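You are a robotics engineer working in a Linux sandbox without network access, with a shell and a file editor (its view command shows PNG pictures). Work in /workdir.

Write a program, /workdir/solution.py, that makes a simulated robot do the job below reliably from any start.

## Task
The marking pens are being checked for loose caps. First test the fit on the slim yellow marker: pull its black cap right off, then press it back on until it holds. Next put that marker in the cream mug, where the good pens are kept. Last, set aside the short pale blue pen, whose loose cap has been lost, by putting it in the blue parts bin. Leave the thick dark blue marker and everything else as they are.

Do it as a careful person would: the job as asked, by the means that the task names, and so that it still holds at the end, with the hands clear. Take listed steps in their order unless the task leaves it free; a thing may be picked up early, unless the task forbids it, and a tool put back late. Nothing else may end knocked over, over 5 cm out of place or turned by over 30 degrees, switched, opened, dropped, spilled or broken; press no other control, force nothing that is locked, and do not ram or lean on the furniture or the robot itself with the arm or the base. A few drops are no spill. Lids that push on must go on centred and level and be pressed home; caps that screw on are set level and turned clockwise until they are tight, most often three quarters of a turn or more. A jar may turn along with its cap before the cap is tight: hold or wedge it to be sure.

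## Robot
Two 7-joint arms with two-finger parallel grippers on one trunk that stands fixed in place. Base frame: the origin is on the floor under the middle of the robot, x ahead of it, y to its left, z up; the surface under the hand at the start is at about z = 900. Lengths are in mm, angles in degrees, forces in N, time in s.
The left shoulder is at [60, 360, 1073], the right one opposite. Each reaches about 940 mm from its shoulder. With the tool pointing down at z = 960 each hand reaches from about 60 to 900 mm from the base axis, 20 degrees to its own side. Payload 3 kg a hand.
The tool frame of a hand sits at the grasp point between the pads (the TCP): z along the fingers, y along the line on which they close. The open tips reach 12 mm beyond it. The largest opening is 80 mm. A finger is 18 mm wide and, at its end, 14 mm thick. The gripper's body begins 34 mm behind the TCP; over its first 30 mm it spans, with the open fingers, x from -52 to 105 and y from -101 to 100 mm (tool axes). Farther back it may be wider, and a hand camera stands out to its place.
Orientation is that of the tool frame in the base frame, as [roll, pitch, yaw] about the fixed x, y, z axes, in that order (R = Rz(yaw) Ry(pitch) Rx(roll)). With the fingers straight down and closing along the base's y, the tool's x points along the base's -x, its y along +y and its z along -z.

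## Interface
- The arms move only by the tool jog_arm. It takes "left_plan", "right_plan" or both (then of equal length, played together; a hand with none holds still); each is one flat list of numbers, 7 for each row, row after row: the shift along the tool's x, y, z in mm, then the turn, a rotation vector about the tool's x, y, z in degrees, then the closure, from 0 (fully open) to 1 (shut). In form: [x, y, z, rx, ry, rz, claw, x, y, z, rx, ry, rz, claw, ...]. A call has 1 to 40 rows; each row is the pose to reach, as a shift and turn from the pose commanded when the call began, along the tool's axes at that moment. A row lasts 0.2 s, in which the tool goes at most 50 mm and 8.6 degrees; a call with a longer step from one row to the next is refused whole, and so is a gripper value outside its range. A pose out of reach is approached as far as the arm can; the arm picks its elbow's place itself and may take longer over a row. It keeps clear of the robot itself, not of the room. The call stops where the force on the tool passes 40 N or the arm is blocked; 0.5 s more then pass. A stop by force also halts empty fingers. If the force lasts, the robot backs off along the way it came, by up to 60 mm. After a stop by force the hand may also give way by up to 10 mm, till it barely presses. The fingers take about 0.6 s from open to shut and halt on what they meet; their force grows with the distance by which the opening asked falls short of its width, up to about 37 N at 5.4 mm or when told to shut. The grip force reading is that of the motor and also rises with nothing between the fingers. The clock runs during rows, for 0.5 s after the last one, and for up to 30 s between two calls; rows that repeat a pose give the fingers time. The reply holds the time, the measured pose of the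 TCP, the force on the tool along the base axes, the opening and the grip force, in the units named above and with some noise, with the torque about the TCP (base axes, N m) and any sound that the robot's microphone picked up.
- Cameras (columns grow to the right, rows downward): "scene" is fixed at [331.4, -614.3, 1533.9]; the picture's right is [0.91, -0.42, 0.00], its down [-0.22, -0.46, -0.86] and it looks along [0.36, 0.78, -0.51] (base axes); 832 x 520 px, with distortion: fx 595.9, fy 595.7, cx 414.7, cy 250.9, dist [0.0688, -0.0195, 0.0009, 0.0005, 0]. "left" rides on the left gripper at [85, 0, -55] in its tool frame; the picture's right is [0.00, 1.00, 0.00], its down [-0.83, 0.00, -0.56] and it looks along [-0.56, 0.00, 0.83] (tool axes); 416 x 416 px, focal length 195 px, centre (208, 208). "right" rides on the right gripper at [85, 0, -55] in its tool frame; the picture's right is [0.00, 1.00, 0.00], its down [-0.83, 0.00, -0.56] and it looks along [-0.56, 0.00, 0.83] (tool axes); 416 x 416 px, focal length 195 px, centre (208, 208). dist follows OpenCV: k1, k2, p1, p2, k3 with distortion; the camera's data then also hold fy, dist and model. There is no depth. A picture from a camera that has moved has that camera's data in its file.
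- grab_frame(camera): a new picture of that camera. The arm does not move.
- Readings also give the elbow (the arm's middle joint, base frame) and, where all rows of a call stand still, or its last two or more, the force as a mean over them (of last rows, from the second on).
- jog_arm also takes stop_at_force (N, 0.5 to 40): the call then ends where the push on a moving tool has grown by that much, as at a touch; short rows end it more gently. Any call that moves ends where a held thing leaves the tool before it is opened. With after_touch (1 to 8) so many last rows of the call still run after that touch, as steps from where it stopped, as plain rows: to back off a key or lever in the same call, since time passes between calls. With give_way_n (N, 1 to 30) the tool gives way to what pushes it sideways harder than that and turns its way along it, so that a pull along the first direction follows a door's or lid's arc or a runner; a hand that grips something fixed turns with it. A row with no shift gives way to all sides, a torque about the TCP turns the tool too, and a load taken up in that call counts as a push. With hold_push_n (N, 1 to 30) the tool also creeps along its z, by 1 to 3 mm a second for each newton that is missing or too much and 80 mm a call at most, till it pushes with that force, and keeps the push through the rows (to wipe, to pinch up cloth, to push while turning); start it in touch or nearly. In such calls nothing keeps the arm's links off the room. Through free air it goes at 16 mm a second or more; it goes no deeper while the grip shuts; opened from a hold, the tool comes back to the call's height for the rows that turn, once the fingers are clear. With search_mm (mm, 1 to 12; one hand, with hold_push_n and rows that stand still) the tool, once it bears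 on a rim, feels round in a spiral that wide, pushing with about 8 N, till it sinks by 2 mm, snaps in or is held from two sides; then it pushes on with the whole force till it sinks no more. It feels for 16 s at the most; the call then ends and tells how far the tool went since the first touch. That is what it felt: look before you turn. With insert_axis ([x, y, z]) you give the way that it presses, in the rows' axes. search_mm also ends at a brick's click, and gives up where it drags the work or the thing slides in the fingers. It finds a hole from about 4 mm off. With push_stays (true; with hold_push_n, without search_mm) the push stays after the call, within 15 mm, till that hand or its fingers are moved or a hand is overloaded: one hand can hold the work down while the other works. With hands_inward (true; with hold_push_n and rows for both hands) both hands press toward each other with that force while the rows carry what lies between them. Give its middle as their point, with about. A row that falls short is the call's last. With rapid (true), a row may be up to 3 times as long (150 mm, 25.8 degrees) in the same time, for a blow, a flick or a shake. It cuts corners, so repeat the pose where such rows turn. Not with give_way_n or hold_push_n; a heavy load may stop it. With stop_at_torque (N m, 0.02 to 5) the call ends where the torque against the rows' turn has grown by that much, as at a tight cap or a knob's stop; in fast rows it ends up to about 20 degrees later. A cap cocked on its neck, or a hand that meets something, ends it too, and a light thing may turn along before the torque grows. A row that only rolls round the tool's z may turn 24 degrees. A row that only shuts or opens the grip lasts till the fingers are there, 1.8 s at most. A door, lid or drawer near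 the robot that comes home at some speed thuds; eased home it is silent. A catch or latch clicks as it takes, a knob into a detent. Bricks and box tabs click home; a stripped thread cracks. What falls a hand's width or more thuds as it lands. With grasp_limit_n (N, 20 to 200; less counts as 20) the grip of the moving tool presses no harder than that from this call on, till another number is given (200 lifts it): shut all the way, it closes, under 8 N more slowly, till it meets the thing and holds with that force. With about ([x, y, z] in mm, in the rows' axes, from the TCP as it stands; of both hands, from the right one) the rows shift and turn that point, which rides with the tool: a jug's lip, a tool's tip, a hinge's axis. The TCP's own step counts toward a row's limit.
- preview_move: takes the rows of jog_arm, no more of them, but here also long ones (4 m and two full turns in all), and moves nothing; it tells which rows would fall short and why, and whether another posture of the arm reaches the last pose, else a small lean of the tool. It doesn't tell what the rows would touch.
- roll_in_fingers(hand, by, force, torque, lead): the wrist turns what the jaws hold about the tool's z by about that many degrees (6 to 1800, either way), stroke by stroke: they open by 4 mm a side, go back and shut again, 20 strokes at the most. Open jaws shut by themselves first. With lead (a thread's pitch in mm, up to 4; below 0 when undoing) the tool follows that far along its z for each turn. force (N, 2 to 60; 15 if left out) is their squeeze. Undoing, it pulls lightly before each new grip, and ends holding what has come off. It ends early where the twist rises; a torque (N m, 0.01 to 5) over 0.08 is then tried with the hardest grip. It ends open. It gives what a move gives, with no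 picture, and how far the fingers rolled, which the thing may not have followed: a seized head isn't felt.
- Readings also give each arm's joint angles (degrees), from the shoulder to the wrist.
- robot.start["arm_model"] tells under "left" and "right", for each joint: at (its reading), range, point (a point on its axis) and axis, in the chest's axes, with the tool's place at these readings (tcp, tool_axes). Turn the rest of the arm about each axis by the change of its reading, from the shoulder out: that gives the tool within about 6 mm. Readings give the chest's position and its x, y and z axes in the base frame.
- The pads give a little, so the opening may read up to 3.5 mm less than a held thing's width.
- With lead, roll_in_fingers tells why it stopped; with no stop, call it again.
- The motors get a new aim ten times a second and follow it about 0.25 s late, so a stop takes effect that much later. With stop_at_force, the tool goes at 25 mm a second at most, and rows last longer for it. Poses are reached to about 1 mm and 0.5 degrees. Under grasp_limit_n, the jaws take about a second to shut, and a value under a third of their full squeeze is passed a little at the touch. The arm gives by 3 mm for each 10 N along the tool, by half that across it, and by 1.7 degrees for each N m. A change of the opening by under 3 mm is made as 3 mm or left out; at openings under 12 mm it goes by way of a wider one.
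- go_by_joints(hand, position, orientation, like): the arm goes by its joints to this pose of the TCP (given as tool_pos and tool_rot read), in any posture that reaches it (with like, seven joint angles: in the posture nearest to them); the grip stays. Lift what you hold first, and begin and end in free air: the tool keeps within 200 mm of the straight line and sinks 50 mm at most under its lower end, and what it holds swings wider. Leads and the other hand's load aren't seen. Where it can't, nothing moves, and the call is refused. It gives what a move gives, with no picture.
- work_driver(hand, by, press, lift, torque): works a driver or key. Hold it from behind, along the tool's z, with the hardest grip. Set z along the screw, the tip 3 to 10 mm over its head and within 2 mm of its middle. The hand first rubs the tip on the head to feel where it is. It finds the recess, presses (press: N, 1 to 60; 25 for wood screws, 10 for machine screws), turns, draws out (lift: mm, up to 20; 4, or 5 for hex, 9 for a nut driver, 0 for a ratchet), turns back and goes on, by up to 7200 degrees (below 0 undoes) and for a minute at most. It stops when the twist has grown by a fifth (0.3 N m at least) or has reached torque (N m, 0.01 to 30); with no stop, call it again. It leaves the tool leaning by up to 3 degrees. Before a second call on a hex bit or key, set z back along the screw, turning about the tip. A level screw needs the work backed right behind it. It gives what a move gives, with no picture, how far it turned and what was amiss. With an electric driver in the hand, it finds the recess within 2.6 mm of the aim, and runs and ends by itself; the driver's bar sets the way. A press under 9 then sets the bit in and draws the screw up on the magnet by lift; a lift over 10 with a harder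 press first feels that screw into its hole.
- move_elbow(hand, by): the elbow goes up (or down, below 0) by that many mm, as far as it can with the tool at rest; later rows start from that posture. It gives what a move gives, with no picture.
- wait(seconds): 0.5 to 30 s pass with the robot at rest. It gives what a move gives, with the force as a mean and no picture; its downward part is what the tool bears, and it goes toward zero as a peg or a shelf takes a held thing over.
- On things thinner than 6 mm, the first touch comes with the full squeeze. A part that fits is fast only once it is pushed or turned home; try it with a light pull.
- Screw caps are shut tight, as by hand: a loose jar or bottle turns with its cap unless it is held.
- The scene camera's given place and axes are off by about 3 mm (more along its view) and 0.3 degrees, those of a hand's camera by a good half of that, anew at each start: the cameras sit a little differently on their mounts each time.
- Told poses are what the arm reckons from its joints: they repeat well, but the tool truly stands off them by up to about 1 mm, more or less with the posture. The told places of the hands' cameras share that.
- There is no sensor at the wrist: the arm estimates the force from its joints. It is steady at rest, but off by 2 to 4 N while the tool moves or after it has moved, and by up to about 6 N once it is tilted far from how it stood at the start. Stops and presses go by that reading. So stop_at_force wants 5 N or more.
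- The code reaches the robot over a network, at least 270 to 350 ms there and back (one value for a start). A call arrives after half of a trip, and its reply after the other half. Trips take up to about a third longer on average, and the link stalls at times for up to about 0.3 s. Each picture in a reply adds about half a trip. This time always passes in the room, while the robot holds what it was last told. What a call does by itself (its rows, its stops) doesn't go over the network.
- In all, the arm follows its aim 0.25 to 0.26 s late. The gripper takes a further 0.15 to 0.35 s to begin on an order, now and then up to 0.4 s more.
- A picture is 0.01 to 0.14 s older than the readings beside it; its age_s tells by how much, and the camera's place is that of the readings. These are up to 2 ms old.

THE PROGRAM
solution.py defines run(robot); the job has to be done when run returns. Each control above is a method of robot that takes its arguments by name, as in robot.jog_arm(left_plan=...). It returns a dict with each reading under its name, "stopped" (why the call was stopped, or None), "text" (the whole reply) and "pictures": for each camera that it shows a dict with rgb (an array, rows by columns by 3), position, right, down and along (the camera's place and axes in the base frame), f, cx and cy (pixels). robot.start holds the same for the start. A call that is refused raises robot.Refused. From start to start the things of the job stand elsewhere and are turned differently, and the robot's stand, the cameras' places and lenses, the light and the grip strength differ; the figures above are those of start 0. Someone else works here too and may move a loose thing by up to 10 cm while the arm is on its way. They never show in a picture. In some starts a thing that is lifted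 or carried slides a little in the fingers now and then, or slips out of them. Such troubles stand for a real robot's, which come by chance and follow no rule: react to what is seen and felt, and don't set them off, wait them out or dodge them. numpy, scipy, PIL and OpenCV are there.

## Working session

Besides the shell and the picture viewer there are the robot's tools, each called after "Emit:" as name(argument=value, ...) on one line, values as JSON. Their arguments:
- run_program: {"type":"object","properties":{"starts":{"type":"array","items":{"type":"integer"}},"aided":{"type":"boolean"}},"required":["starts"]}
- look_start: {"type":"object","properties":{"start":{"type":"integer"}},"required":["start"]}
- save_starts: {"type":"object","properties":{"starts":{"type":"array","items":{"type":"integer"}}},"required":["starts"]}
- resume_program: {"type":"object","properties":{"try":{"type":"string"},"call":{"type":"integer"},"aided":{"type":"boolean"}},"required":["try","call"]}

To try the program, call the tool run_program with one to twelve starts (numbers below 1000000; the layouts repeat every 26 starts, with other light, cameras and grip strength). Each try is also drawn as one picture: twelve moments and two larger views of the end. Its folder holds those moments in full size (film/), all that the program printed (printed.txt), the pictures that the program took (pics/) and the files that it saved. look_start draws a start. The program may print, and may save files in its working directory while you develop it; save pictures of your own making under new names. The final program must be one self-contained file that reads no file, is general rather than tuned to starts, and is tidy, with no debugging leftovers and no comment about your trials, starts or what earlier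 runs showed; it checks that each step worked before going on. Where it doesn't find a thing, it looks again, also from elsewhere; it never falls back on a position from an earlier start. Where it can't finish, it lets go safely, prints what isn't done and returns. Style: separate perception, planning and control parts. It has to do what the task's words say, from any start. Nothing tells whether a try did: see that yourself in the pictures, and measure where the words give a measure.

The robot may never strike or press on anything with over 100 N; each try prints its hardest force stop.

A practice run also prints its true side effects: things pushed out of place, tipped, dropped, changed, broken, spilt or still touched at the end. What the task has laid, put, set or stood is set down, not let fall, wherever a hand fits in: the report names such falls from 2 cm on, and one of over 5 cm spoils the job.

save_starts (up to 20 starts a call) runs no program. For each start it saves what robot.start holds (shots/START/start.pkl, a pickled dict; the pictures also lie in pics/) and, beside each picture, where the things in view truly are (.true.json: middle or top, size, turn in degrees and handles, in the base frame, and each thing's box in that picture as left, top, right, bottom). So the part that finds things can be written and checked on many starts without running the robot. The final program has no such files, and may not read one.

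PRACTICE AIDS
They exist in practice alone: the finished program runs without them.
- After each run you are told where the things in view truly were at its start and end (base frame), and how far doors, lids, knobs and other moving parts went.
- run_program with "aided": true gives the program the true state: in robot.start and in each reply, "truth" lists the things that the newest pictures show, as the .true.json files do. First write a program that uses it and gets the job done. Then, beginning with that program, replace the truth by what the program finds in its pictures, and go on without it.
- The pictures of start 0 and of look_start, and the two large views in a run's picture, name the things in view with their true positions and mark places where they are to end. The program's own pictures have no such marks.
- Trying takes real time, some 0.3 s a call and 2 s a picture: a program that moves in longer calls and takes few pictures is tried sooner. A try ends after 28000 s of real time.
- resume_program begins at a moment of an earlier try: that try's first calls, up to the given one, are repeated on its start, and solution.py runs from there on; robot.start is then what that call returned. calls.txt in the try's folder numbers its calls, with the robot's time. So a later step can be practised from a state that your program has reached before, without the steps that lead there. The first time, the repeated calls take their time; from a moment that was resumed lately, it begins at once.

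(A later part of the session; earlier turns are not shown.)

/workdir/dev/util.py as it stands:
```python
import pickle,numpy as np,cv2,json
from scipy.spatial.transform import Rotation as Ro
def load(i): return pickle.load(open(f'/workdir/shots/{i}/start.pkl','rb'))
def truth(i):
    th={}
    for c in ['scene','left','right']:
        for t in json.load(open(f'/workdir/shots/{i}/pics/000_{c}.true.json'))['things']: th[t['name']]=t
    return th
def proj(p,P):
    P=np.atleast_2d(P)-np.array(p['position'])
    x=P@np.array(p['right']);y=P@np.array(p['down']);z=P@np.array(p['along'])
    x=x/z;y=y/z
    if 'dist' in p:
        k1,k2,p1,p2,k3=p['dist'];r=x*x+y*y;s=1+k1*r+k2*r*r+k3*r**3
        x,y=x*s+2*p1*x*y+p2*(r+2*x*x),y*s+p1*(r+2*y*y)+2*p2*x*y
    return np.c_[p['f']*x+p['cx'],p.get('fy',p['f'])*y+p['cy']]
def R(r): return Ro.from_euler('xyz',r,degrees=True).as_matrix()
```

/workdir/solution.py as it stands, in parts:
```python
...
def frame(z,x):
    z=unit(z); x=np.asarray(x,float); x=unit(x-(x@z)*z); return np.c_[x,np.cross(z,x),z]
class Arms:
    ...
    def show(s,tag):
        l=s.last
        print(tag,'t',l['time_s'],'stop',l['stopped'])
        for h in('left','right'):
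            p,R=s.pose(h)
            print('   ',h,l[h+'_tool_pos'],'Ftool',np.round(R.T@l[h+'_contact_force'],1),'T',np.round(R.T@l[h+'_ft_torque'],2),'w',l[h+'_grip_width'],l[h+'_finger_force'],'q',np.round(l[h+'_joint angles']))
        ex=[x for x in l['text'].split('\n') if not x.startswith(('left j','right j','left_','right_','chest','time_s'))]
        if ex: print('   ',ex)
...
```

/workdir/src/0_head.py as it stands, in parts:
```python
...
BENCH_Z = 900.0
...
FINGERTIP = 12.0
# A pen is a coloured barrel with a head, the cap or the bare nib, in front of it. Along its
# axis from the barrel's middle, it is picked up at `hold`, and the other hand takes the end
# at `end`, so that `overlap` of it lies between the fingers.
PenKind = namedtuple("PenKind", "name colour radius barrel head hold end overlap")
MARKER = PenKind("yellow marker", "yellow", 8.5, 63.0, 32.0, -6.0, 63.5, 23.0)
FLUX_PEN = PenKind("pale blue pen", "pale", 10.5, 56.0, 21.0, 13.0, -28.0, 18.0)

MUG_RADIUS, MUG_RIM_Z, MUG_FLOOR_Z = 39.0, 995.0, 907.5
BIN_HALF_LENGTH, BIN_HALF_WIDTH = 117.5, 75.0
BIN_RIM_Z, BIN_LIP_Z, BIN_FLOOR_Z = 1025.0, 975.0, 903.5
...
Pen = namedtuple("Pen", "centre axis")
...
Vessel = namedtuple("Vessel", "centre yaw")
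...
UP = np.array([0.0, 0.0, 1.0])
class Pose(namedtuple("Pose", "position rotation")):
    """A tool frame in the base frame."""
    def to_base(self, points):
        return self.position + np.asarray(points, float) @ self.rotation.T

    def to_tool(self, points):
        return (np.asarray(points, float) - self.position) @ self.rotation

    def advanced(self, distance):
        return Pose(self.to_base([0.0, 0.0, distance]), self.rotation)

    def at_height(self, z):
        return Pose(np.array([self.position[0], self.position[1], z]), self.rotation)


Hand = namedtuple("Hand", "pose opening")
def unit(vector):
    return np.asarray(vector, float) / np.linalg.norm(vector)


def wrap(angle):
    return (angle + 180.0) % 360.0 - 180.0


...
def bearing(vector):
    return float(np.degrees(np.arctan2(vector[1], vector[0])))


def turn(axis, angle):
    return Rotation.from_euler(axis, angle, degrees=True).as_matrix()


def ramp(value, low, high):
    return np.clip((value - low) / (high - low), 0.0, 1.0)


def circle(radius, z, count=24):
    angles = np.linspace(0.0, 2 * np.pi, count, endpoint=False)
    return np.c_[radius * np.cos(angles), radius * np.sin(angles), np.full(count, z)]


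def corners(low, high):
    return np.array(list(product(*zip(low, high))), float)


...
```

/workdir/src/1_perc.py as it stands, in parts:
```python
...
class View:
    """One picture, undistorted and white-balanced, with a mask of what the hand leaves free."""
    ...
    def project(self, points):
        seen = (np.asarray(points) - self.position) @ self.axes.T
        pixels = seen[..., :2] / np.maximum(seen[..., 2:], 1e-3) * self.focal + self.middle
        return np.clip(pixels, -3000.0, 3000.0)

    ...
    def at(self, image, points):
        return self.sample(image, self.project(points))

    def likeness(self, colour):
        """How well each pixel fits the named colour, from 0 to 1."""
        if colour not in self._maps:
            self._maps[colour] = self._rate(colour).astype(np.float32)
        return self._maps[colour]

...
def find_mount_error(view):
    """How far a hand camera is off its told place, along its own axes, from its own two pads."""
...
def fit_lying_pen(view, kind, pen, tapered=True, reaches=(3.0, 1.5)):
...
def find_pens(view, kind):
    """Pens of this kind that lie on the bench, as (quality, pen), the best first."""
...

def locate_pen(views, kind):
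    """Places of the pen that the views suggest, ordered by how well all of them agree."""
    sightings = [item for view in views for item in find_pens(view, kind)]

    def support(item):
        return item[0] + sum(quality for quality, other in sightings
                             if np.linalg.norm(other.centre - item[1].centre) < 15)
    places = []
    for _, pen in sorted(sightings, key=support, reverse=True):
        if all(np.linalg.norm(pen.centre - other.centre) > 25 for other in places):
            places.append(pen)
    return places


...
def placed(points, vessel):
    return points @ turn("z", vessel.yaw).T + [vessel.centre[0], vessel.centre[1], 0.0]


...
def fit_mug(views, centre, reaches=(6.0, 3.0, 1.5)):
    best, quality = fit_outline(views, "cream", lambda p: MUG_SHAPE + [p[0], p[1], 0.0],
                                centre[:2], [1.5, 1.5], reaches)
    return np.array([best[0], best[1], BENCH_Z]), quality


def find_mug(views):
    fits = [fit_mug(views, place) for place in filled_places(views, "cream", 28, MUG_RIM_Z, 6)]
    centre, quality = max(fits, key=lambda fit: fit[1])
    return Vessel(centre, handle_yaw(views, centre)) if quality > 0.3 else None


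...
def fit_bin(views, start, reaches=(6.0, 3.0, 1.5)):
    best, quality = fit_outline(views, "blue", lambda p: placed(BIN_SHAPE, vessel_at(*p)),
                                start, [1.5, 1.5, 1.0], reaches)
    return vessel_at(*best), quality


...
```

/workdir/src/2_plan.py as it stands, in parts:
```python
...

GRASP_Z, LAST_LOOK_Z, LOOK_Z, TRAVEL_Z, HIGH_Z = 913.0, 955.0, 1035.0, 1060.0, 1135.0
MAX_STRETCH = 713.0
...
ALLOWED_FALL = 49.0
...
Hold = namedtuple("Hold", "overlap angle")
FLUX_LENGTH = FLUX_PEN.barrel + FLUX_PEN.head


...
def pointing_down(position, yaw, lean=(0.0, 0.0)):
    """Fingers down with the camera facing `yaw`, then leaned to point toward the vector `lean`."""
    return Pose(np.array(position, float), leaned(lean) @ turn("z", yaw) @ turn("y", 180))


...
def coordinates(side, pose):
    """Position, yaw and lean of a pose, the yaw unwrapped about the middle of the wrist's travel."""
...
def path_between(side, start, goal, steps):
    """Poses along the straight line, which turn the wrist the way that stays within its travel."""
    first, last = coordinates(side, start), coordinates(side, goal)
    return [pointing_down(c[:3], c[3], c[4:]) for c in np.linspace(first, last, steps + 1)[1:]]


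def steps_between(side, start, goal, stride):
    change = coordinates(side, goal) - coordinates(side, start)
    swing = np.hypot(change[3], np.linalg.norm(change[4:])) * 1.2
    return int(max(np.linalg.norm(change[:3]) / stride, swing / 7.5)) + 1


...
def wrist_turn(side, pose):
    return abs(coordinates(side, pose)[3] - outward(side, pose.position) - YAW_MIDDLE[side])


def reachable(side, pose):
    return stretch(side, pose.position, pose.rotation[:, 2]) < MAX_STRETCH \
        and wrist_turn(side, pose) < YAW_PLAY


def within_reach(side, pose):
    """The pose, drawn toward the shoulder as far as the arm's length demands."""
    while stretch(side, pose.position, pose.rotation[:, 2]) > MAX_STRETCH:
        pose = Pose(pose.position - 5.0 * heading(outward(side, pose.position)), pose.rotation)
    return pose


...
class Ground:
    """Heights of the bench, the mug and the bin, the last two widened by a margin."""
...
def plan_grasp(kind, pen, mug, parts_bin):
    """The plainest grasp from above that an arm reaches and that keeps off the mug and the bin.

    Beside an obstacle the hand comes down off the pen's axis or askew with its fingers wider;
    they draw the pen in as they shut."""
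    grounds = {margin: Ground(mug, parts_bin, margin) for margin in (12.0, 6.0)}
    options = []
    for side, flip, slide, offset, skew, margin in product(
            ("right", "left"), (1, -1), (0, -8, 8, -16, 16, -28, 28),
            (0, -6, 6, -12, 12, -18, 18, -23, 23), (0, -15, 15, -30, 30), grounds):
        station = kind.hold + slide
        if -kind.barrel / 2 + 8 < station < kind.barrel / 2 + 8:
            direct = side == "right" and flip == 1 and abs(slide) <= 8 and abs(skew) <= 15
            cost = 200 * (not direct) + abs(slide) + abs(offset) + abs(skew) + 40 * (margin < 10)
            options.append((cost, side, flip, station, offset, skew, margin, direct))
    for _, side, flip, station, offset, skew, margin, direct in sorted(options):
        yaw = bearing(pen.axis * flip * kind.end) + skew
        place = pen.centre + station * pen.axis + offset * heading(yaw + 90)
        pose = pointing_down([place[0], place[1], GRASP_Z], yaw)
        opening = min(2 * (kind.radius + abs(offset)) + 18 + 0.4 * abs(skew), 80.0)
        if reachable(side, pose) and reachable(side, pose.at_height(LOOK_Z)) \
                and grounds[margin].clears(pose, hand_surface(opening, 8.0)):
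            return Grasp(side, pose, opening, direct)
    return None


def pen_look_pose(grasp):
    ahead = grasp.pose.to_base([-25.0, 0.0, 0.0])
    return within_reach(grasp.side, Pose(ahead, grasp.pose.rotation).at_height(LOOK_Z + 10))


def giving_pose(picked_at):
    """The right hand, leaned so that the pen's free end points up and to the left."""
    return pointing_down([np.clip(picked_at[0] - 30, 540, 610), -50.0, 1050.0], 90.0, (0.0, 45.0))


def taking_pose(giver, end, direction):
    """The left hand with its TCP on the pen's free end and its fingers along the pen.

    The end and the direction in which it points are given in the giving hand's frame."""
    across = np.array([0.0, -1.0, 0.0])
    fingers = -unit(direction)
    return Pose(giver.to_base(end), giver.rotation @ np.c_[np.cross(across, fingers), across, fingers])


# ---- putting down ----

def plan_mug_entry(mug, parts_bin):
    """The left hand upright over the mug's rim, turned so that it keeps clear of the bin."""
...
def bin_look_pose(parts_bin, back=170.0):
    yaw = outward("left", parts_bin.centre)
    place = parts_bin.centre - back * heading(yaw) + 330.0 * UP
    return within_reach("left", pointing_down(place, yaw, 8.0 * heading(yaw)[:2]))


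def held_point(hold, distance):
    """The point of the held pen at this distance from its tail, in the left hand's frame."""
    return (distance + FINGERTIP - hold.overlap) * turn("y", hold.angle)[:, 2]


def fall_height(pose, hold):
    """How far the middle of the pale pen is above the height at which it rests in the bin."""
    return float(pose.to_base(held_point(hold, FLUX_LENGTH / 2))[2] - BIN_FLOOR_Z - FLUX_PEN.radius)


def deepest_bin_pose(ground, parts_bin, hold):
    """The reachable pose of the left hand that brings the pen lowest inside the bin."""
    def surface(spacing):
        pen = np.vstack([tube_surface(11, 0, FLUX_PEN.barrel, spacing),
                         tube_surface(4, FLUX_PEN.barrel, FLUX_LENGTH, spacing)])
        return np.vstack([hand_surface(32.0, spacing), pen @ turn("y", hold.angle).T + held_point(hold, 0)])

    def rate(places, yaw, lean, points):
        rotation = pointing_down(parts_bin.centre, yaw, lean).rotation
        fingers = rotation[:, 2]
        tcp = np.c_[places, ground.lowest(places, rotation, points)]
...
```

```bash
cd /workdir && python3 - <<'E'
h=open('src/0_head.py').read()
h=h.replace('''# axis from the barrel's middle, it is picked up at `hold`, and the other hand takes the end
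# at `end`, so that `overlap` of it lies between the fingers.
PenKind = namedtuple("PenKind", "name colour radius barrel head hold end overlap")
MARKER = PenKind("yellow marker", "yellow", 8.5, 63.0, 32.0, -6.0, 63.5, 23.0)
FLUX_PEN = PenKind("pale blue pen", "pale", 10.5, 56.0, 21.0, 13.0, -28.0, 18.0)
''','''# axis from the barrel's middle, it is picked up at `grip`, and the other hand takes the end
# that lies at `end`.
PenKind = namedtuple("PenKind", "name colour radius barrel head grip end")
MARKER = PenKind("yellow marker", "yellow", 8.5, 63.0, 32.0, -6.0, 63.5)
FLUX_PEN = PenKind("pale blue pen", "pale", 10.5, 56.0, 21.0, 13.0, -28.0)
MARKER_LENGTH, FLUX_LENGTH = MARKER.barrel + MARKER.head, FLUX_PEN.barrel + FLUX_PEN.head
''')
open('src/0_head.py','w').write(h)
p=open('src/2_plan.py').read()
p=p.replace('FLUX_LENGTH = FLUX_PEN.barrel + FLUX_PEN.head\n','CAP_HOLD, DEEP_HOLD, SHALLOW_HOLD = Hold(23.0, 0.0), Hold(18.0, 20.0), Hold(12.0, 20.0)\n')
p=p.replace('kind.hold','kind.grip').replace('1060.0, 1135.0','1060.0, 1125.0')
a=p.index('def taking_pose');b=p.index('# ---- putting down')
p=p[:a]+'''def held_point(hold, distance):
    """The point of a pen at this distance from the end that the left hand holds, in its frame."""
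    return (distance + FINGERTIP - hold.overlap) * turn("y", hold.angle)[:, 2]


def taking_pose(giver, end, direction, hold):
    """The left hand round a pen's end, whose place and direction are given in the giver's frame."""
    across, along = np.array([0.0, -1.0, 0.0]), -unit(direction)
    rotation = giver.rotation @ np.c_[np.cross(across, along), across, along] @ turn("y", -hold.angle)
    return Pose(giver.to_base(end) - rotation @ held_point(hold, 0.0), rotation)


def plan_relay(kind, pen, grasp, spot):
    """Where to lay the pen again so that the right hand can take it for the handover."""
    yaw = bearing(-grasp.pose.rotation[:, 0]) - bearing(pen.axis * kind.end)
    poses = [pointing_down([spot[0], spot[1], GRASP_Z], yaw + wanted) for wanted in (40, 120)]
    return min(poses, key=lambda pose: wrist_turn(grasp.side, pose))


'''+p[b:]
a=p.index('def held_point',p.index('# ---- putting down'));b=p.index('def fall_height')
p=p[:a]+p[b:]
p+='''

def plan_bin_entry(mug, parts_bin, hold):
    """Where to let the pen go, with as much room round the hand as a gentle release allows."""
    for margin, fall in ((12.0, 30.0), (8.0, 36.0), (5.5, np.inf)):
        pose = deepest_bin_pose(Ground(mug, parts_bin, margin), parts_bin, hold)
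        if fall_height(pose, hold) < fall:
            return pose


def choose_tail_hold(mug, parts_bin):
    """The firm hold, unless the bin stands so that the pen has to stick out as far as it can."""
    pose = deepest_bin_pose(Ground(mug, parts_bin, 8.0), parts_bin, DEEP_HOLD)
    return DEEP_HOLD if fall_height(pose, DEEP_HOLD) < 38.0 else SHALLOW_HOLD


def above_bin(entry, hold):
    """The entry pose, drawn back along the fingers until the nib is above the bin's rim."""
    rise = BIN_RIM_Z + 15.0 - entry.to_base(held_point(hold, FLUX_LENGTH))[2]
    return within_reach("left", entry.advanced(rise / entry.rotation[2, 2]))
'''
open('src/2_plan.py','w').write(p)
q=open('src/1_perc.py').read()
q+='''

def displacement(before, after):
    """How far a vessel's corners have moved at most."""
    swing = np.radians(abs(wrap(after.yaw - before.yaw))) * BIN_HALF_LENGTH
    return float(np.linalg.norm(after.centre - before.centre) + swing)


# ---- checks ----

def area_of(view, image, outline):
    """The area, in pixels, that a likeness image covers within the outline of these points."""
    inside = np.zeros(view.free.shape, np.float32)
    cv2.fillConvexPoly(inside, cv2.convexHull(np.round(view.project(outline)).astype(np.int32)), 1.0)
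    return float((image * inside * view.free).sum())


def marker_in_mug(view, mug):
    red, green, blue = np.moveaxis(view.rgb / (view.value[..., None] + 4.0), 2, 0)
    yellow = ramp(np.minimum(red, green) - blue, 0.4, 0.5) * ramp(green - red, -0.25, -0.15)
    dark = ramp(view.value / view.bench_level, 0.8, 0.6)
    return area_of(view, np.maximum(yellow, dark), placed(circle(MUG_RADIUS - 7, MUG_RIM_Z), mug))


def pen_in_bin(view, parts_bin):
    length, width = BIN_HALF_LENGTH - 8, BIN_HALF_WIDTH - 8
    floor = corners((-length, -width, BIN_FLOOR_Z), (length, width, BIN_FLOOR_Z + 20))
    pale = (1 - view.likeness("blue")) * ramp(view.value / view.bench_level, 0.6, 1.0)
    return area_of(view, pale, placed(floor, parts_bin))


def bare_spot(views, mug):
    """The emptiest patch of bench within the reach of both hands."""
    patch = np.vstack([circle(radius, BENCH_Z, int(radius)) for radius in range(5, 75, 7)])

    def clutter(spot):
        share = sum((np.abs(np.log((view.at(view.value, patch + spot) + 1) / view.bench_level)) > 0.5).mean()
                    for view in views)
        return share + ramp(np.linalg.norm((mug.centre - spot)[:2]), 210, 140) \\
            + np.hypot(spot[0] - 560, spot[1] + 20) / 4000
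    return min((np.array([x, y, 0.0]) for x in range(500, 641, 20) for y in range(-120, 121, 20)),
               key=clutter)
'''
open('src/1_perc.py','w').write(q)
E
cat > src/3_control.py <<'E'


# ======================================================================================
# Control
# ======================================================================================

SIDES = ("left", "right")
FULL_OPENING = 80.0
PAIR_STIFFNESS = 1.05  # N per mm between the two hands when both hold the marker


class Setback(Exception):
    """A step has not worked."""


class Rig:
    """The arms and cameras, with their newest readings."""

    def __init__(self, robot):
        self.robot, self.readings = robot, robot.start
        self.closure = {side: float(self.opening(side) < 30.0) for side in SIDES}
        self.sounds = ""
        self.calibration, self.first_views = {}, []
        for camera, picture in robot.start["pictures"].items():
            view = View(picture, self.hand(camera))
            error = find_mount_error(view) if camera in SIDES else np.zeros(3)
            self.calibration[camera] = (view.gains, error)
            self.first_views.append(View(picture, self.hand(camera), view.gains, error))

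    def pose(self, side):
        rotation = Rotation.from_euler("xyz", self.readings[f"{side}_tool_rot"], degrees=True)
        return Pose(np.array(self.readings[f"{side}_tool_pos"], float), rotation.as_matrix())

    def opening(self, side):
        return float(self.readings[f"{side}_grip_width"])

    def force(self, side):
        return np.array(self.readings[f"{side}_contact_force"], float)

    def hand(self, camera):
        return Hand(self.pose(camera), self.opening(camera)) if camera in SIDES else None

    def holds(self, side):
        return self.closure[side] == 1.0 and 9.0 < self.opening(side) < 30.0

    def look(self, camera):
        picture = self.robot.grab_frame(camera=camera)["pictures"][camera]
        return View(picture, self.hand(camera), *self.calibration.get(camera, ()))

    def jog(self, rows, **options):
        """Play rows of shift and turn for one or both hands; True if the call was stopped."""
        plans = {f"{side}_plan": [float(value) for row in plan for value in (*row, self.closure[side])]
                 for side, plan in rows.items()}
        try:
            self.readings = self.robot.jog_arm(**plans, **options)
        except self.robot.Refused as refusal:
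            raise Setback(f"a move was refused ({refusal})") from refusal
        self.sounds += " ".join(line for line in self.readings["text"].splitlines() if "heard" in line)
        return bool(self.readings["stopped"])

    def rows_to(self, side, poses):
        start = self.pose(side)
        return [(*start.to_tool(pose.position),
                 *Rotation.from_matrix(start.rotation.T @ pose.rotation).as_rotvec(degrees=True))
                for pose in poses]

    def move(self, stride=35.0, **goals):
        """Move one or both hands through free air, and check that they arrive."""
        steps = max(steps_between(side, self.pose(side), goal, stride) for side, goal in goals.items())
        paths = {side: path_between(side, self.pose(side), goal, steps) for side, goal in goals.items()}
        for first in range(0, steps, 22):
            if self.jog({side: self.rows_to(side, path[first:first + 22]) for side, path in paths.items()}):
                raise Setback(f"a move was stopped ({self.readings['stopped']})")
        for side, goal in goals.items():
            miss = np.array(self.rows_to(side, [goal])[0])
            if np.linalg.norm(miss[:3]) > 8.0 or np.linalg.norm(miss[3:]) > 5.0:
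                raise Setback(f"the {side} hand did not reach its place")

    def creep(self, side, goal, limit=6.0):
        """Move slowly toward the goal; True if the hand has met something, felt twice in one place."""
        for _ in range(4):
            start = self.pose(side)
            steps = min(steps_between(side, start, goal, 5.0), 40)
            if not self.jog({side: self.rows_to(side, path_between(side, start, goal, steps))},
                            stop_at_force=limit):
                return False
            if np.linalg.norm(self.pose(side).position - start.position) < 3.0:
                break
        return True

    def slide(self, side, distance, stride=4.0, **options):
        """Shift the hand's aim along its fingers, whatever load it bears."""
        steps = min(int(abs(distance) / stride) + 1, 40)
        shifts = np.linspace(0.0, distance, steps + 1)[1:]
        return self.jog({side: [(0, 0, shift, 0, 0, 0) for shift in shifts]}, **options)

    def grip(self, side, opening=0.0):
        self.closure[side] = 1.0 - min(opening / FULL_OPENING, 1.0)
        self.jog({side: [(0,) * 6] * 3})

    def rise(self, side, z):
        if self.pose(side).position[2] < z - 5.0:
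            self.move(**{side: within_reach(side, self.pose(side).at_height(z))})


# ======================================================================================
# The job
# ======================================================================================

PARKED = {"left": pointing_down([470, 320, 1190], -20), "right": pointing_down([450, -300, 1190], 40)}
LOOKOUTS = [{"left": pointing_down([x, 330 - inward, z], yaw, (lean, 0)),
             "right": pointing_down([x, inward - 240, z], -yaw, (lean, 0))}
            for x, inward, z, yaw, lean in ((520, 80, 1220, 0, 8), (660, 60, 1160, -20, 0),
                                            (430, 100, 1160, 0, -10))]


class Job:
    """The steps of the task, and what is known of the things on the bench."""

    def __init__(self, rig):
        self.rig = rig
        self.mug = self.bin = None
        self.bin_views = []
        self.sightings = {kind: locate_pen(rig.first_views, kind) for kind in (MARKER, FLUX_PEN)}
        self.cap_tested = False

    # ---- looking ----

    def look_around(self):
        """Fresh views of the bench from one lookout after another."""
        for lookout in LOOKOUTS:
            for side in SIDES:
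                self.rig.rise(side, HIGH_Z)
            self.rig.move(**lookout)
            yield [self.rig.look(camera) for camera in ("scene", *SIDES)]

    def search(self, find, name, views=()):
        found = find(views) if views else None
        rounds = self.look_around()
        while not found:
            views = next(rounds, None)
            if views is None:
                raise Setback(f"the {name} is nowhere to be seen")
            found = find(views)
        return found

    def survey(self):
        self.mug = self.search(find_mug, "mug", self.rig.first_views)
        self.bin = self.search(find_bin, "bin", self.rig.first_views)
        self.rig.move(left=self.mug_entry().at_height(HIGH_Z))
        self.look_at_mug()

    def mug_entry(self):
        entry = plan_mug_entry(self.mug, self.bin)
        if entry is None:
            raise Setback("the hand has no room over the mug")
        return entry

    def look_at_mug(self):
        """Update the mug's place from the left hand's camera; returns the view."""
        view = self.rig.look("left")
        centre, quality = fit_mug([view], self.mug.centre)
        if quality > 0.35:
            self.mug = Vessel(centre, self.mug.yaw)
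        else:
            self.mug = self.search(find_mug, "mug", [view, self.rig.look("scene")])
        return view

    def look_at_bin(self):
        """Update the bin's place from the left hand's camera; returns the view."""
        view = self.rig.look("left")
        seen, quality = fit_bin([view], (*self.bin.centre[:2], self.bin.yaw))
        if quality < 0.35:
            self.bin_views = []
            self.bin = self.search(find_bin, "bin", [view, self.rig.look("scene")])
            return view
        if displacement(self.bin, seen) > 12.0:
            self.bin_views = []
        self.bin_views.append(view)
        self.bin, _ = fit_bin(self.bin_views, (*seen.centre[:2], seen.yaw), (3.0, 1.5))
        return view

    # ---- picking up ----

    def grasp_for(self, kind, pen):
        grasp = plan_grasp(kind, pen, self.mug, self.bin)
        if grasp is None:
            raise Setback(f"no hand can get at the {kind.name}")
        return grasp

    def hover_over(self, kind):
        """Bring a hand over the pen and measure it from there; None if it is not where expected."""
        rig = self.rig
        if not self.sightings[kind]:
            self.sightings[kind] = self.search(lambda views: locate_pen(views, kind), kind.name)
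        guess = self.sightings[kind].pop(0)
        grasp = plan_grasp(kind, guess, self.mug, self.bin)
        if grasp is None:
            return None
        side, idle = grasp.side, SIDES[grasp.side == "left"]
        rig.rise(idle, HIGH_Z)
        rig.rise(side, LOOK_Z)
        rig.move(**{idle: PARKED[idle], side: pen_look_pose(grasp)})
        found = [pen for quality, pen in find_pens(rig.look(side), kind) if quality > 0.5]
        if not found:
            return None
        self.sightings[kind] = found[:1]
        if np.linalg.norm(found[0].centre - guess.centre) > 30 or found[0].axis @ guess.axis < 0.9 \
                or self.grasp_for(kind, found[0]).side != side:
            return None
        return found[0]

    def try_grasp(self, kind, pen, grasp):
        """Come down over the pen, check that it still lies there, grip it and lift it."""
        rig, side = self.rig, grasp.side
        rig.grip(side, grasp.opening)
        rig.move(**{side: grasp.pose.at_height(LOOK_Z)})
        if not rig.creep(side, grasp.pose.at_height(LAST_LOOK_Z), 8.0) \
                and still_lies_there(rig.look(side), kind, pen):
            rig.creep(side, grasp.pose, 8.0)
            if rig.pose(side).position[2] < GRASP_Z + 22.0:
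                rig.grip(side)
                if abs(rig.opening(side) - 2 * kind.radius) > 4.5:
                    rig.grip(side, grasp.opening)
        rig.rise(side, LOOK_Z)
        return rig.holds(side)

    def set_down(self, side, pose):
        rig = self.rig
        rig.rise(side, TRAVEL_Z)
        rig.move(**{side: pose.at_height(max(rig.pose(side).position[2], TRAVEL_Z))})
        rig.creep(side, pose, 8.0)
        rig.grip(side, 45.0)
        rig.rise(side, TRAVEL_Z)

    def pick_up(self, kind):
        """End with the pen crosswise in the right hand; returns the grasp and the pen as it lay."""
        for _ in range(10):
            pen = self.hover_over(kind)
            if pen is None:
                continue
            grasp = self.grasp_for(kind, pen)
            if not self.try_grasp(kind, pen, grasp):
                continue
            if grasp.direct:
                self.sightings[kind] = []
                return grasp, pen
            relay = plan_relay(kind, pen, grasp, bare_spot(self.rig.first_views, self.mug))
            self.set_down(grasp.side, relay)
            shifted = relay.rotation @ grasp.pose.rotation.T
            self.sightings[kind] = [Pen(relay.to_base(grasp.pose.to_tool(pen.centre)), shifted @ pen.axis)]
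        raise Setback(f"the {kind.name} could not be picked up")

    # ---- from hand to hand ----

    def check_hold(self, kind, *sides):
        for side in sides:
            if not self.rig.holds(side):
                raise Setback(f"the {kind.name} has slipped out of the {side} hand")

    def take_end(self, kind, hold):
        """Pick the pen up and have the left hand grip its free end, which it first finds by touch."""
        rig = self.rig
        grasp, pen = self.pick_up(kind)
        giver = giving_pose(pen.centre)
        direction = np.array([-1.0, 0.0, 0.0])
        end = grasp.pose.to_tool(pen.centre + kind.end * pen.axis) * [1, 0, 1] + [0, 0, 1.0]

        def fingertips_at(gap):
            return taking_pose(giver, end, direction, Hold(-gap, 0.0))
        rig.grip("left")
        rig.move(right=giver, left=fingertips_at(110.0))
        self.check_hold(kind, "right")
        giver = rig.pose("right")
        rig.move(left=fingertips_at(22.0))
        if not rig.creep("left", fingertips_at(-16.0), 5.0):
            raise Setback(f"the end of the {kind.name} is not where it should be")
        tips = rig.pose("right").to_tool(rig.pose("left").to_base([0, 0, FINGERTIP]))
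        end = end + ((tips - end) @ direction) * direction
        rig.move(left=taking_pose(giver, end + 12.0 * direction, direction, Hold(0.0, hold.angle)))
        rig.grip("left", 2 * kind.radius + 24.0)
        if rig.creep("left", taking_pose(giver, end, direction, hold), 8.0):
            raise Setback(f"the left hand could not get round the {kind.name}")
        rig.grip("left")
        self.check_hold(kind, *SIDES)

    def let_left_have(self, kind):
        rig = self.rig
        rig.grip("right", 2 * kind.radius + 24.0)
        rig.move(right=rig.pose("right").advanced(-60.0))
        rig.move(right=PARKED["right"], left=rig.pose("left").at_height(HIGH_Z))
        self.check_hold(kind, "left")

    # ---- the cap ----

    def test_cap(self):
        """With the barrel in the right hand and the cap in the left, pull it off and press it home."""
        rig = self.rig
        axis = rig.pose("left").rotation[:, 2]
        unloaded = rig.force("right")

        def push():
            return float((rig.force("right") - unloaded) @ axis)

        def gap():
            return float((rig.pose("right").position - rig.pose("left").position) @ axis)

        def relax():
            for _ in range(3):
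                if abs(push()) > 1.5:
                    rig.slide("left", -push() / PAIR_STIFFNESS)

        def holds_when_tugged():
            before = push()
            rig.slide("left", -4.5)
            resisted = before - push() > 2.5
            rig.slide("left", 4.5)
            return resisted

        seated = gap()
        rig.slide("left", -60.0)
        self.check_hold(MARKER, *SIDES)
        if gap() - seated < 50.0:
            raise Setback("the cap did not come off")
        for force in (15.0, 22.0, 30.0):
            rig.sounds = ""
            rig.slide("left", gap() - seated + force / PAIR_STIFFNESS + 6.0, 3.0, stop_at_force=force)
            relax()
            self.check_hold(MARKER, *SIDES)
            if ("snap" in rig.sounds or abs(gap() - seated) < 1.0) and holds_when_tugged():
                self.cap_tested = True
                return
        raise Setback("the cap did not go back on")

    # ---- putting down ----

    def stand_in_mug(self):
        rig = self.rig
        protrusion = held_point(CAP_HOLD, MARKER_LENGTH)[2]
        for _ in range(5):
            aim, entry = self.mug, self.mug_entry()
            rig.move(left=entry.at_height(HIGH_Z))
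            self.check_hold(MARKER, "left")
            self.look_at_mug()
            if displacement(aim, self.mug) > 10.0:
                continue
            entry = self.mug_entry()
            rig.move(left=entry.at_height(MUG_RIM_Z + protrusion + 12.0))
            rig.creep("left", entry.at_height(MUG_FLOOR_Z + protrusion - 8.0), 5.0)
            if rig.pose("left").position[2] < MUG_FLOOR_Z + protrusion + 20.0:
                rig.grip("left", 27.0)
                rig.rise("left", HIGH_Z)
                return
            rig.rise("left", HIGH_Z)
        raise Setback("the marker did not go into the mug")

    def lower_into_bin(self, hold):
        rig = self.rig
        for _ in range(5):
            aim, entry = self.bin, plan_bin_entry(self.mug, self.bin, hold)
            rig.move(left=above_bin(entry, hold))
            self.check_hold(FLUX_PEN, "left")
            self.look_at_bin()
            if displacement(aim, self.bin) > 8.0:
                continue
            entry = Pose(entry.position + self.bin.centre - aim.centre, entry.rotation)
            rig.creep("left", entry.advanced(5.0), 5.0)
            low_enough = fall_height(rig.pose("left"), hold) < ALLOWED_FALL
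            if low_enough:
                rig.grip("left", 32.0)
            rig.move(left=above_bin(entry, hold), stride=20.0)
            if low_enough:
                return
        raise Setback("the pen could not be brought low enough in the bin")

    # ---- the two halves of the task ----

    def deal_with_marker(self):
        self.take_end(MARKER, CAP_HOLD)
        if not self.cap_tested:
            self.test_cap()
        self.let_left_have(MARKER)
        self.stand_in_mug()
        marker_in_mug(self.look_at_mug(), self.mug)

    def deal_with_pen(self):
        self.rig.move(left=bin_look_pose(self.bin))
        self.look_at_bin()
        hold = choose_tail_hold(self.mug, self.bin)
        self.take_end(FLUX_PEN, hold)
        self.let_left_have(FLUX_PEN)
        self.lower_into_bin(hold)
        self.rig.move(left=bin_look_pose(self.bin, 120.0))
        pen_in_bin(self.look_at_bin(), self.bin)

    def clear_hands(self):
        """Lay down whatever a hand still holds, and take both hands out of the way."""
        rig = self.rig
        if rig.holds("left") and rig.holds("right"):
            rig.grip("left", 45.0)
        for side in sorted(SIDES, key=rig.holds):
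            if rig.pose(side).position[2] < HIGH_Z:
                rig.move(**{side: within_reach(side, rig.pose(side).advanced(-60.0))})
            rig.rise(side, HIGH_Z)
            if rig.holds(side):
                spot = bare_spot(rig.first_views, self.mug)
                self.set_down(side, pointing_down([spot[0], spot[1], GRASP_Z], 30.0))
            rig.move(**{side: PARKED[side]})

    def attempt(self, step, tries):
        """Carry out a step, starting it afresh after a setback; returns the last setback, if any."""
        for _ in range(tries):
            try:
                step()
                return None
            except Setback as setback:
                print(f"Setback: {setback}.")
                last = setback
                self.clear_hands()
        return last


def run(robot):
    job = Job(Rig(robot))
    steps = [(job.survey, "finding the mug and the bin"),
             (job.deal_with_marker, "testing the marker's cap and putting the marker in the mug"),
             (job.deal_with_pen, "putting the pale blue pen in the bin")]
    for index, (step, _) in enumerate(steps):
        if job.attempt(step, 4):
            print("Not done: " + "; ".join(words for _, words in steps[index:]) + ".")
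            return
    job.clear_hands()
    print("Done.")
E
python3 - <<'E'
q=open('/workdir/src/1_perc.py').read()
q=q.replace('''def locate_pen(views, kind):''','''def still_lies_there(view, kind, pen):
    """Whether a view from just above the pen shows it where it was measured."""
    seen, quality = fit_lying_pen(view, kind, pen)
    shift = seen.centre - pen.centre
    return quality > 0.3 and abs(shift @ np.cross(UP, pen.axis)) < 6.0 and abs(shift @ pen.axis) < 14.0


def locate_pen(views, kind):''')
open('/workdir/src/1_perc.py','w').write(q)
E
cat > dev/wrap.py <<'E'


# ---- development logging ----
import pickle, re
_run = run
def _f(a, n=0): return str(np.round(np.asarray(a, float), n).tolist()).replace('.0,', ',').replace('.0]', ']').replace(' ', '')
class _Spy:
    def __init__(s, r):
        s.r, s.start, s.Refused, s.n, s.last, s.calls = r, r.start, r.Refused, 0, r.start, 0
        s.log = open('log.txt', 'w'); s.tag = ''
        pickle.dump(r.start, open('start.pkl', 'wb'))
    def say(s, *a): print(*a, file=s.log, flush=True)
    def jog_arm(s, **k):
        s.calls += 1
        l = s.last = s.r.jog_arm(**k)
        ex = [x for x in l['text'].split('\n') if not x.startswith(('left j', 'right j', 'left_', 'right_', 'chest', 'time_s', 'stopped in'))]
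        s.say(f"{s.calls} t{l['time_s']:.0f}", *[f"{h[0].upper() if h+'_plan' in k else h[0]}{_f(l[h+'_tool_pos'],1)} F{_f(l[h+'_contact_force'])} w{l[h+'_grip_width']}" for h in SIDES], 'STOP' if l['stopped'] else '', ' '.join(ex)[:160])
        return l
    def grab_frame(s, camera):
        s.calls += 1
        r = s.r.grab_frame(camera=camera); s.n += 1
        pickle.dump({'pic': r['pictures'][camera], 'truth': r.get('truth'), 'state': {k: v for k, v in s.last.items() if k != 'pictures'}}, open(f'p{s.n:02d}_{camera}.pkl', 'wb'))
        t = ''
        for x in r.get('truth') or []:
            if 'bullet' in x['name'] or 'flux' in x['name']:
                for h in SIDES:
                    p = Pose(np.array(s.last[h+'_tool_pos']), Rotation.from_euler('xyz', s.last[h+'_tool_rot'], degrees=True).as_matrix()).to_tool(x['centre'])
                    if np.linalg.norm(p) < 75 and s.last[h+'_grip_width'] < 26: t += f" {x['name']} in {h} {_f(p,1)} tilt{x['tilt']};"
        s.say(f'{s.calls} PIC p{s.n:02d}_{camera}', t)
        return r
    def __getattr__(s, n): return getattr(s.r, n)
def run(robot):
    spy = _Spy(robot)
    def trace(owner, name, show):
        f = owner[name] if isinstance(owner, dict) else getattr(owner, name)
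        def g(*a, **k):
            if show is None: spy.say('>', name)
            r = f(*a, **k)
            if show is not None: spy.say('=', name, show(r, a))
            return r
        owner.__setitem__(name, g) if isinstance(owner, dict) else setattr(owner, name, g)
    G = globals()
    if 'traced' not in G:
        G['traced'] = 1
        for n in ('take_end', 'hover_over', 'try_grasp', 'test_cap', 'let_left_have', 'stand_in_mug', 'lower_into_bin', 'clear_hands', 'set_down', 'look_around'): trace(Job, n, None)
        for n in ('marker_in_mug', 'pen_in_bin', 'still_lies_there', 'choose_tail_hold'): trace(G, n, lambda r, a: r)
        for n in ('look_at_mug', 'look_at_bin'): trace(Job, n, lambda r, a: f'mug {_f(a[0].mug.centre[:2],1)} bin {_f([*a[0].bin.centre[:2],a[0].bin.yaw],1)}')
        trace(G, 'plan_bin_entry', lambda r, a: f"{_f(coordinates('left', r))} fall {fall_height(r, a[2]):.1f}")
        trace(G, 'plan_grasp', lambda r, a: r and f"{r.side} {_f(coordinates(r.side, r.pose)[:4],1)} {r.opening:.0f} {r.direct} pen {_f(a[1].centre[:2],1)}")
        if EXTRA: EXTRA(spy)
    _run(spy)
    print('time', spy.last['time_s'], 'pics', spy.n)
EXTRA = None
E
cat > dev/x1.py <<'E'
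def EXTRA(spy):
    def before(name, *cams):
        f = getattr(Job, name)
        def g(s, *a, **k):
            for c in cams: s.rig.look(c)
            return f(s, *a, **k)
        setattr(Job, name, g)
    f = Job.check_hold
    def g(s, kind, *sides):
        if sides == ('right',): s.rig.look('right'); s.rig.look('left')
        elif len(sides) == 2: s.rig.look('right')
        return f(s, kind, *sides)
    Job.check_hold = g
E
cat > mk.sh <<'E'
#!/bin/bash
cd /workdir; cat src/*.py "$@" > solution.py; python3 -c "import ast;ast.parse(open('solution.py').read())"
E
chmod +x mk.sh; ./mk.sh dev/wrap.py dev/x1.py; python3 -c "
import sys;sys.path.insert(0,'dev')
from ld import *
class R: start=load(0)
j=Job(Rig(R));print(j.sightings, bare_spot(j.rig.first_views,find_mug(j.rig.first_views)))
print([[reachable(s,p) for s,p in l.items()] for l in LOOKOUTS+[PARKED]])"
```

```text
{PenKind(name='yellow marker', colour='yellow', radius=8.5, barrel=63.0, head=32.0, grip=-6.0, end=63.5): [Pen(centre=array([649.7,  15.9, 908.5]), axis=array([0.9, 0.4, 0. ]))], PenKind(name='pale blue pen', colour='pale', radius=10.5, barrel=56.0, head=21.0, grip=13.0, end=-28.0): [Pen(centre=array([ 574.7, -135.2,  910.5]), axis=array([0.8, 0.6, 0. ]))]} [540. -20.   0.]
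[[np.True_, np.True_], [np.True_, np.True_], [np.True_, np.True_], [np.True_, np.True_]]
```

Emit:
run_program(starts=[0,15], aided=true)

```text
start 0: the program ran to its end; ended at 164 s after 77 calls; force stops 0; side effects: none; picture: runs/008_start0/film.png
truly, at the start (base frame, mm): bullet marker middle [660.0, 18.0, 908.0], turned -90.0 degrees; mug middle [715.0, 121.0, 947.0], turned 93.0 degrees; flux pen middle [582.0, -129.0, 910.0], turned -67.0 degrees; parts bin middle [900.0, 70.0, 962.0], turned -90.0 degrees; paint marker middle [567.0, 249.0, 912.0], turned -91.0 degrees; paint marker cap middle [605.0, 273.0, 912.0], turned -136.0 degrees
truly, at the end (base frame, mm): bullet marker middle [714.0, 99.0, 951.0], turned 165.0 degrees; mug middle [715.0, 121.0, 947.0], turned 93.0 degrees; flux pen middle [820.0, 82.0, 914.0], turned 179.0 degrees; parts bin middle [900.0, 70.0, 962.0], turned -90.0 degrees; paint marker middle [567.0, 249.0, 912.0], turned -91.0 degrees; paint marker cap middle [605.0, 273.0, 912.0], turned -136.0 degrees; aluminium block middle [660.0, -340.0, 915.0], turned -90.0 degrees; plywood sign middle [480.0, -550.0, 904.0], turned -90.0 degrees; kitchen scale tare button middle [714.0, -235.0, 919.0], slid to -0.0 (shut 0.0, open 2.0); bullet marker cap middle [714.0, 99.0, 986.0], turned 165.0 degrees; guide rail middle [630.0, 600.0, 907.0], turned -90.0 degrees; steel bracket middle [450.0, 650.0, 917.0], turned -90.0 degrees; sponge middle [800.0, 430.0, 916.0]
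truly, parts that move: kitchen scale tare button slides from 0 (shut) to 2 (open) mm: -0 at the start, -0 to -0 on the way, -0 at the end; spray bottle trigger turns from 0 (shut) to 20 (open) degrees: -0 at the start, -0 to -0 on the way, -0 at the end
Done.
time 163.7 pics 18

start 15: the program ran to its end; ended at 538 s after 217 calls; force stops 0; side effects: flux pen was let fall 3 cm into its place; picture: runs/008_start15/film.png
truly, at the start (base frame, mm): bullet marker middle [710.0, 18.0, 908.0], turned -90.0 degrees; mug middle [694.0, 387.0, 947.0], turned 116.0 degrees; flux pen middle [632.0, -129.0, 910.0], turned -67.0 degrees; parts bin middle [937.0, 70.0, 962.0], turned 75.0 degrees; kitchen scale tare button middle [764.0, -235.0, 919.0], slid to -0.0 (shut 0.0, open 2.0); aluminium block middle [710.0, -340.0, 915.0], turned -90.0 degrees; paint marker middle [617.0, 249.0, 912.0], turned -91.0 degrees; kitchen scale middle [850.0, -180.0, 909.0], turned -90.0 degrees; paint marker cap middle [655.0, 273.0, 912.0], turned -136.0 degrees
truly, at the end (base frame, mm): bullet marker middle [707.0, 371.0, 951.0], turned 135.0 degrees; mug middle [694.0, 387.0, 947.0], turned 116.0 degrees; flux pen middle [575.0, -11.0, 910.0], turned 110.0 degrees; parts bin middle [937.0, 70.0, 962.0], turned 75.0 degrees; bullet marker cap middle [707.0, 371.0, 986.0], turned 135.0 degrees; paint marker middle [617.0, 249.0, 912.0], turned -91.0 degrees; paint marker cap middle [655.0, 273.0, 912.0], turned -136.0 degrees; aluminium block middle [710.0, -340.0, 915.0], turned -90.0 degrees; plywood sign middle [530.0, -550.0, 904.0], turned -90.0 degrees; kitchen scale tare button middle [764.0, -235.0, 919.0], slid to -0.0 (shut 0.0,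 open 2.0); steel bracket middle [500.0, 650.0, 917.0], turned -90.0 degrees
truly, parts that move: kitchen scale tare button slides from 0 (shut) to 2 (open) mm: -0 at the start, -0 to -0 on the way, -0 at the end; spray bottle trigger turns from 0 (shut) to 20 (open) degrees: -0 at the start, -0 to -0 on the way, -0 at the end; desk fan vanes turns from 0 (shut) to 180 (open) degrees: 0 at the start, 0 to 0 on the way, 0 at the end; desk fan speed dial turns from 0 (shut) to 120 (open) degrees: 0 at the start, 0 to 0 on the way, 0 at the end
Setback: the pen could not be brought low enough in the bin.
Setback: the left hand did not reach its place.
Setback: the left hand did not reach its place.
Setback: the left hand did not reach its place.
Not done: putting the pale blue pen in the bin.
time 538.1 pics 48
```

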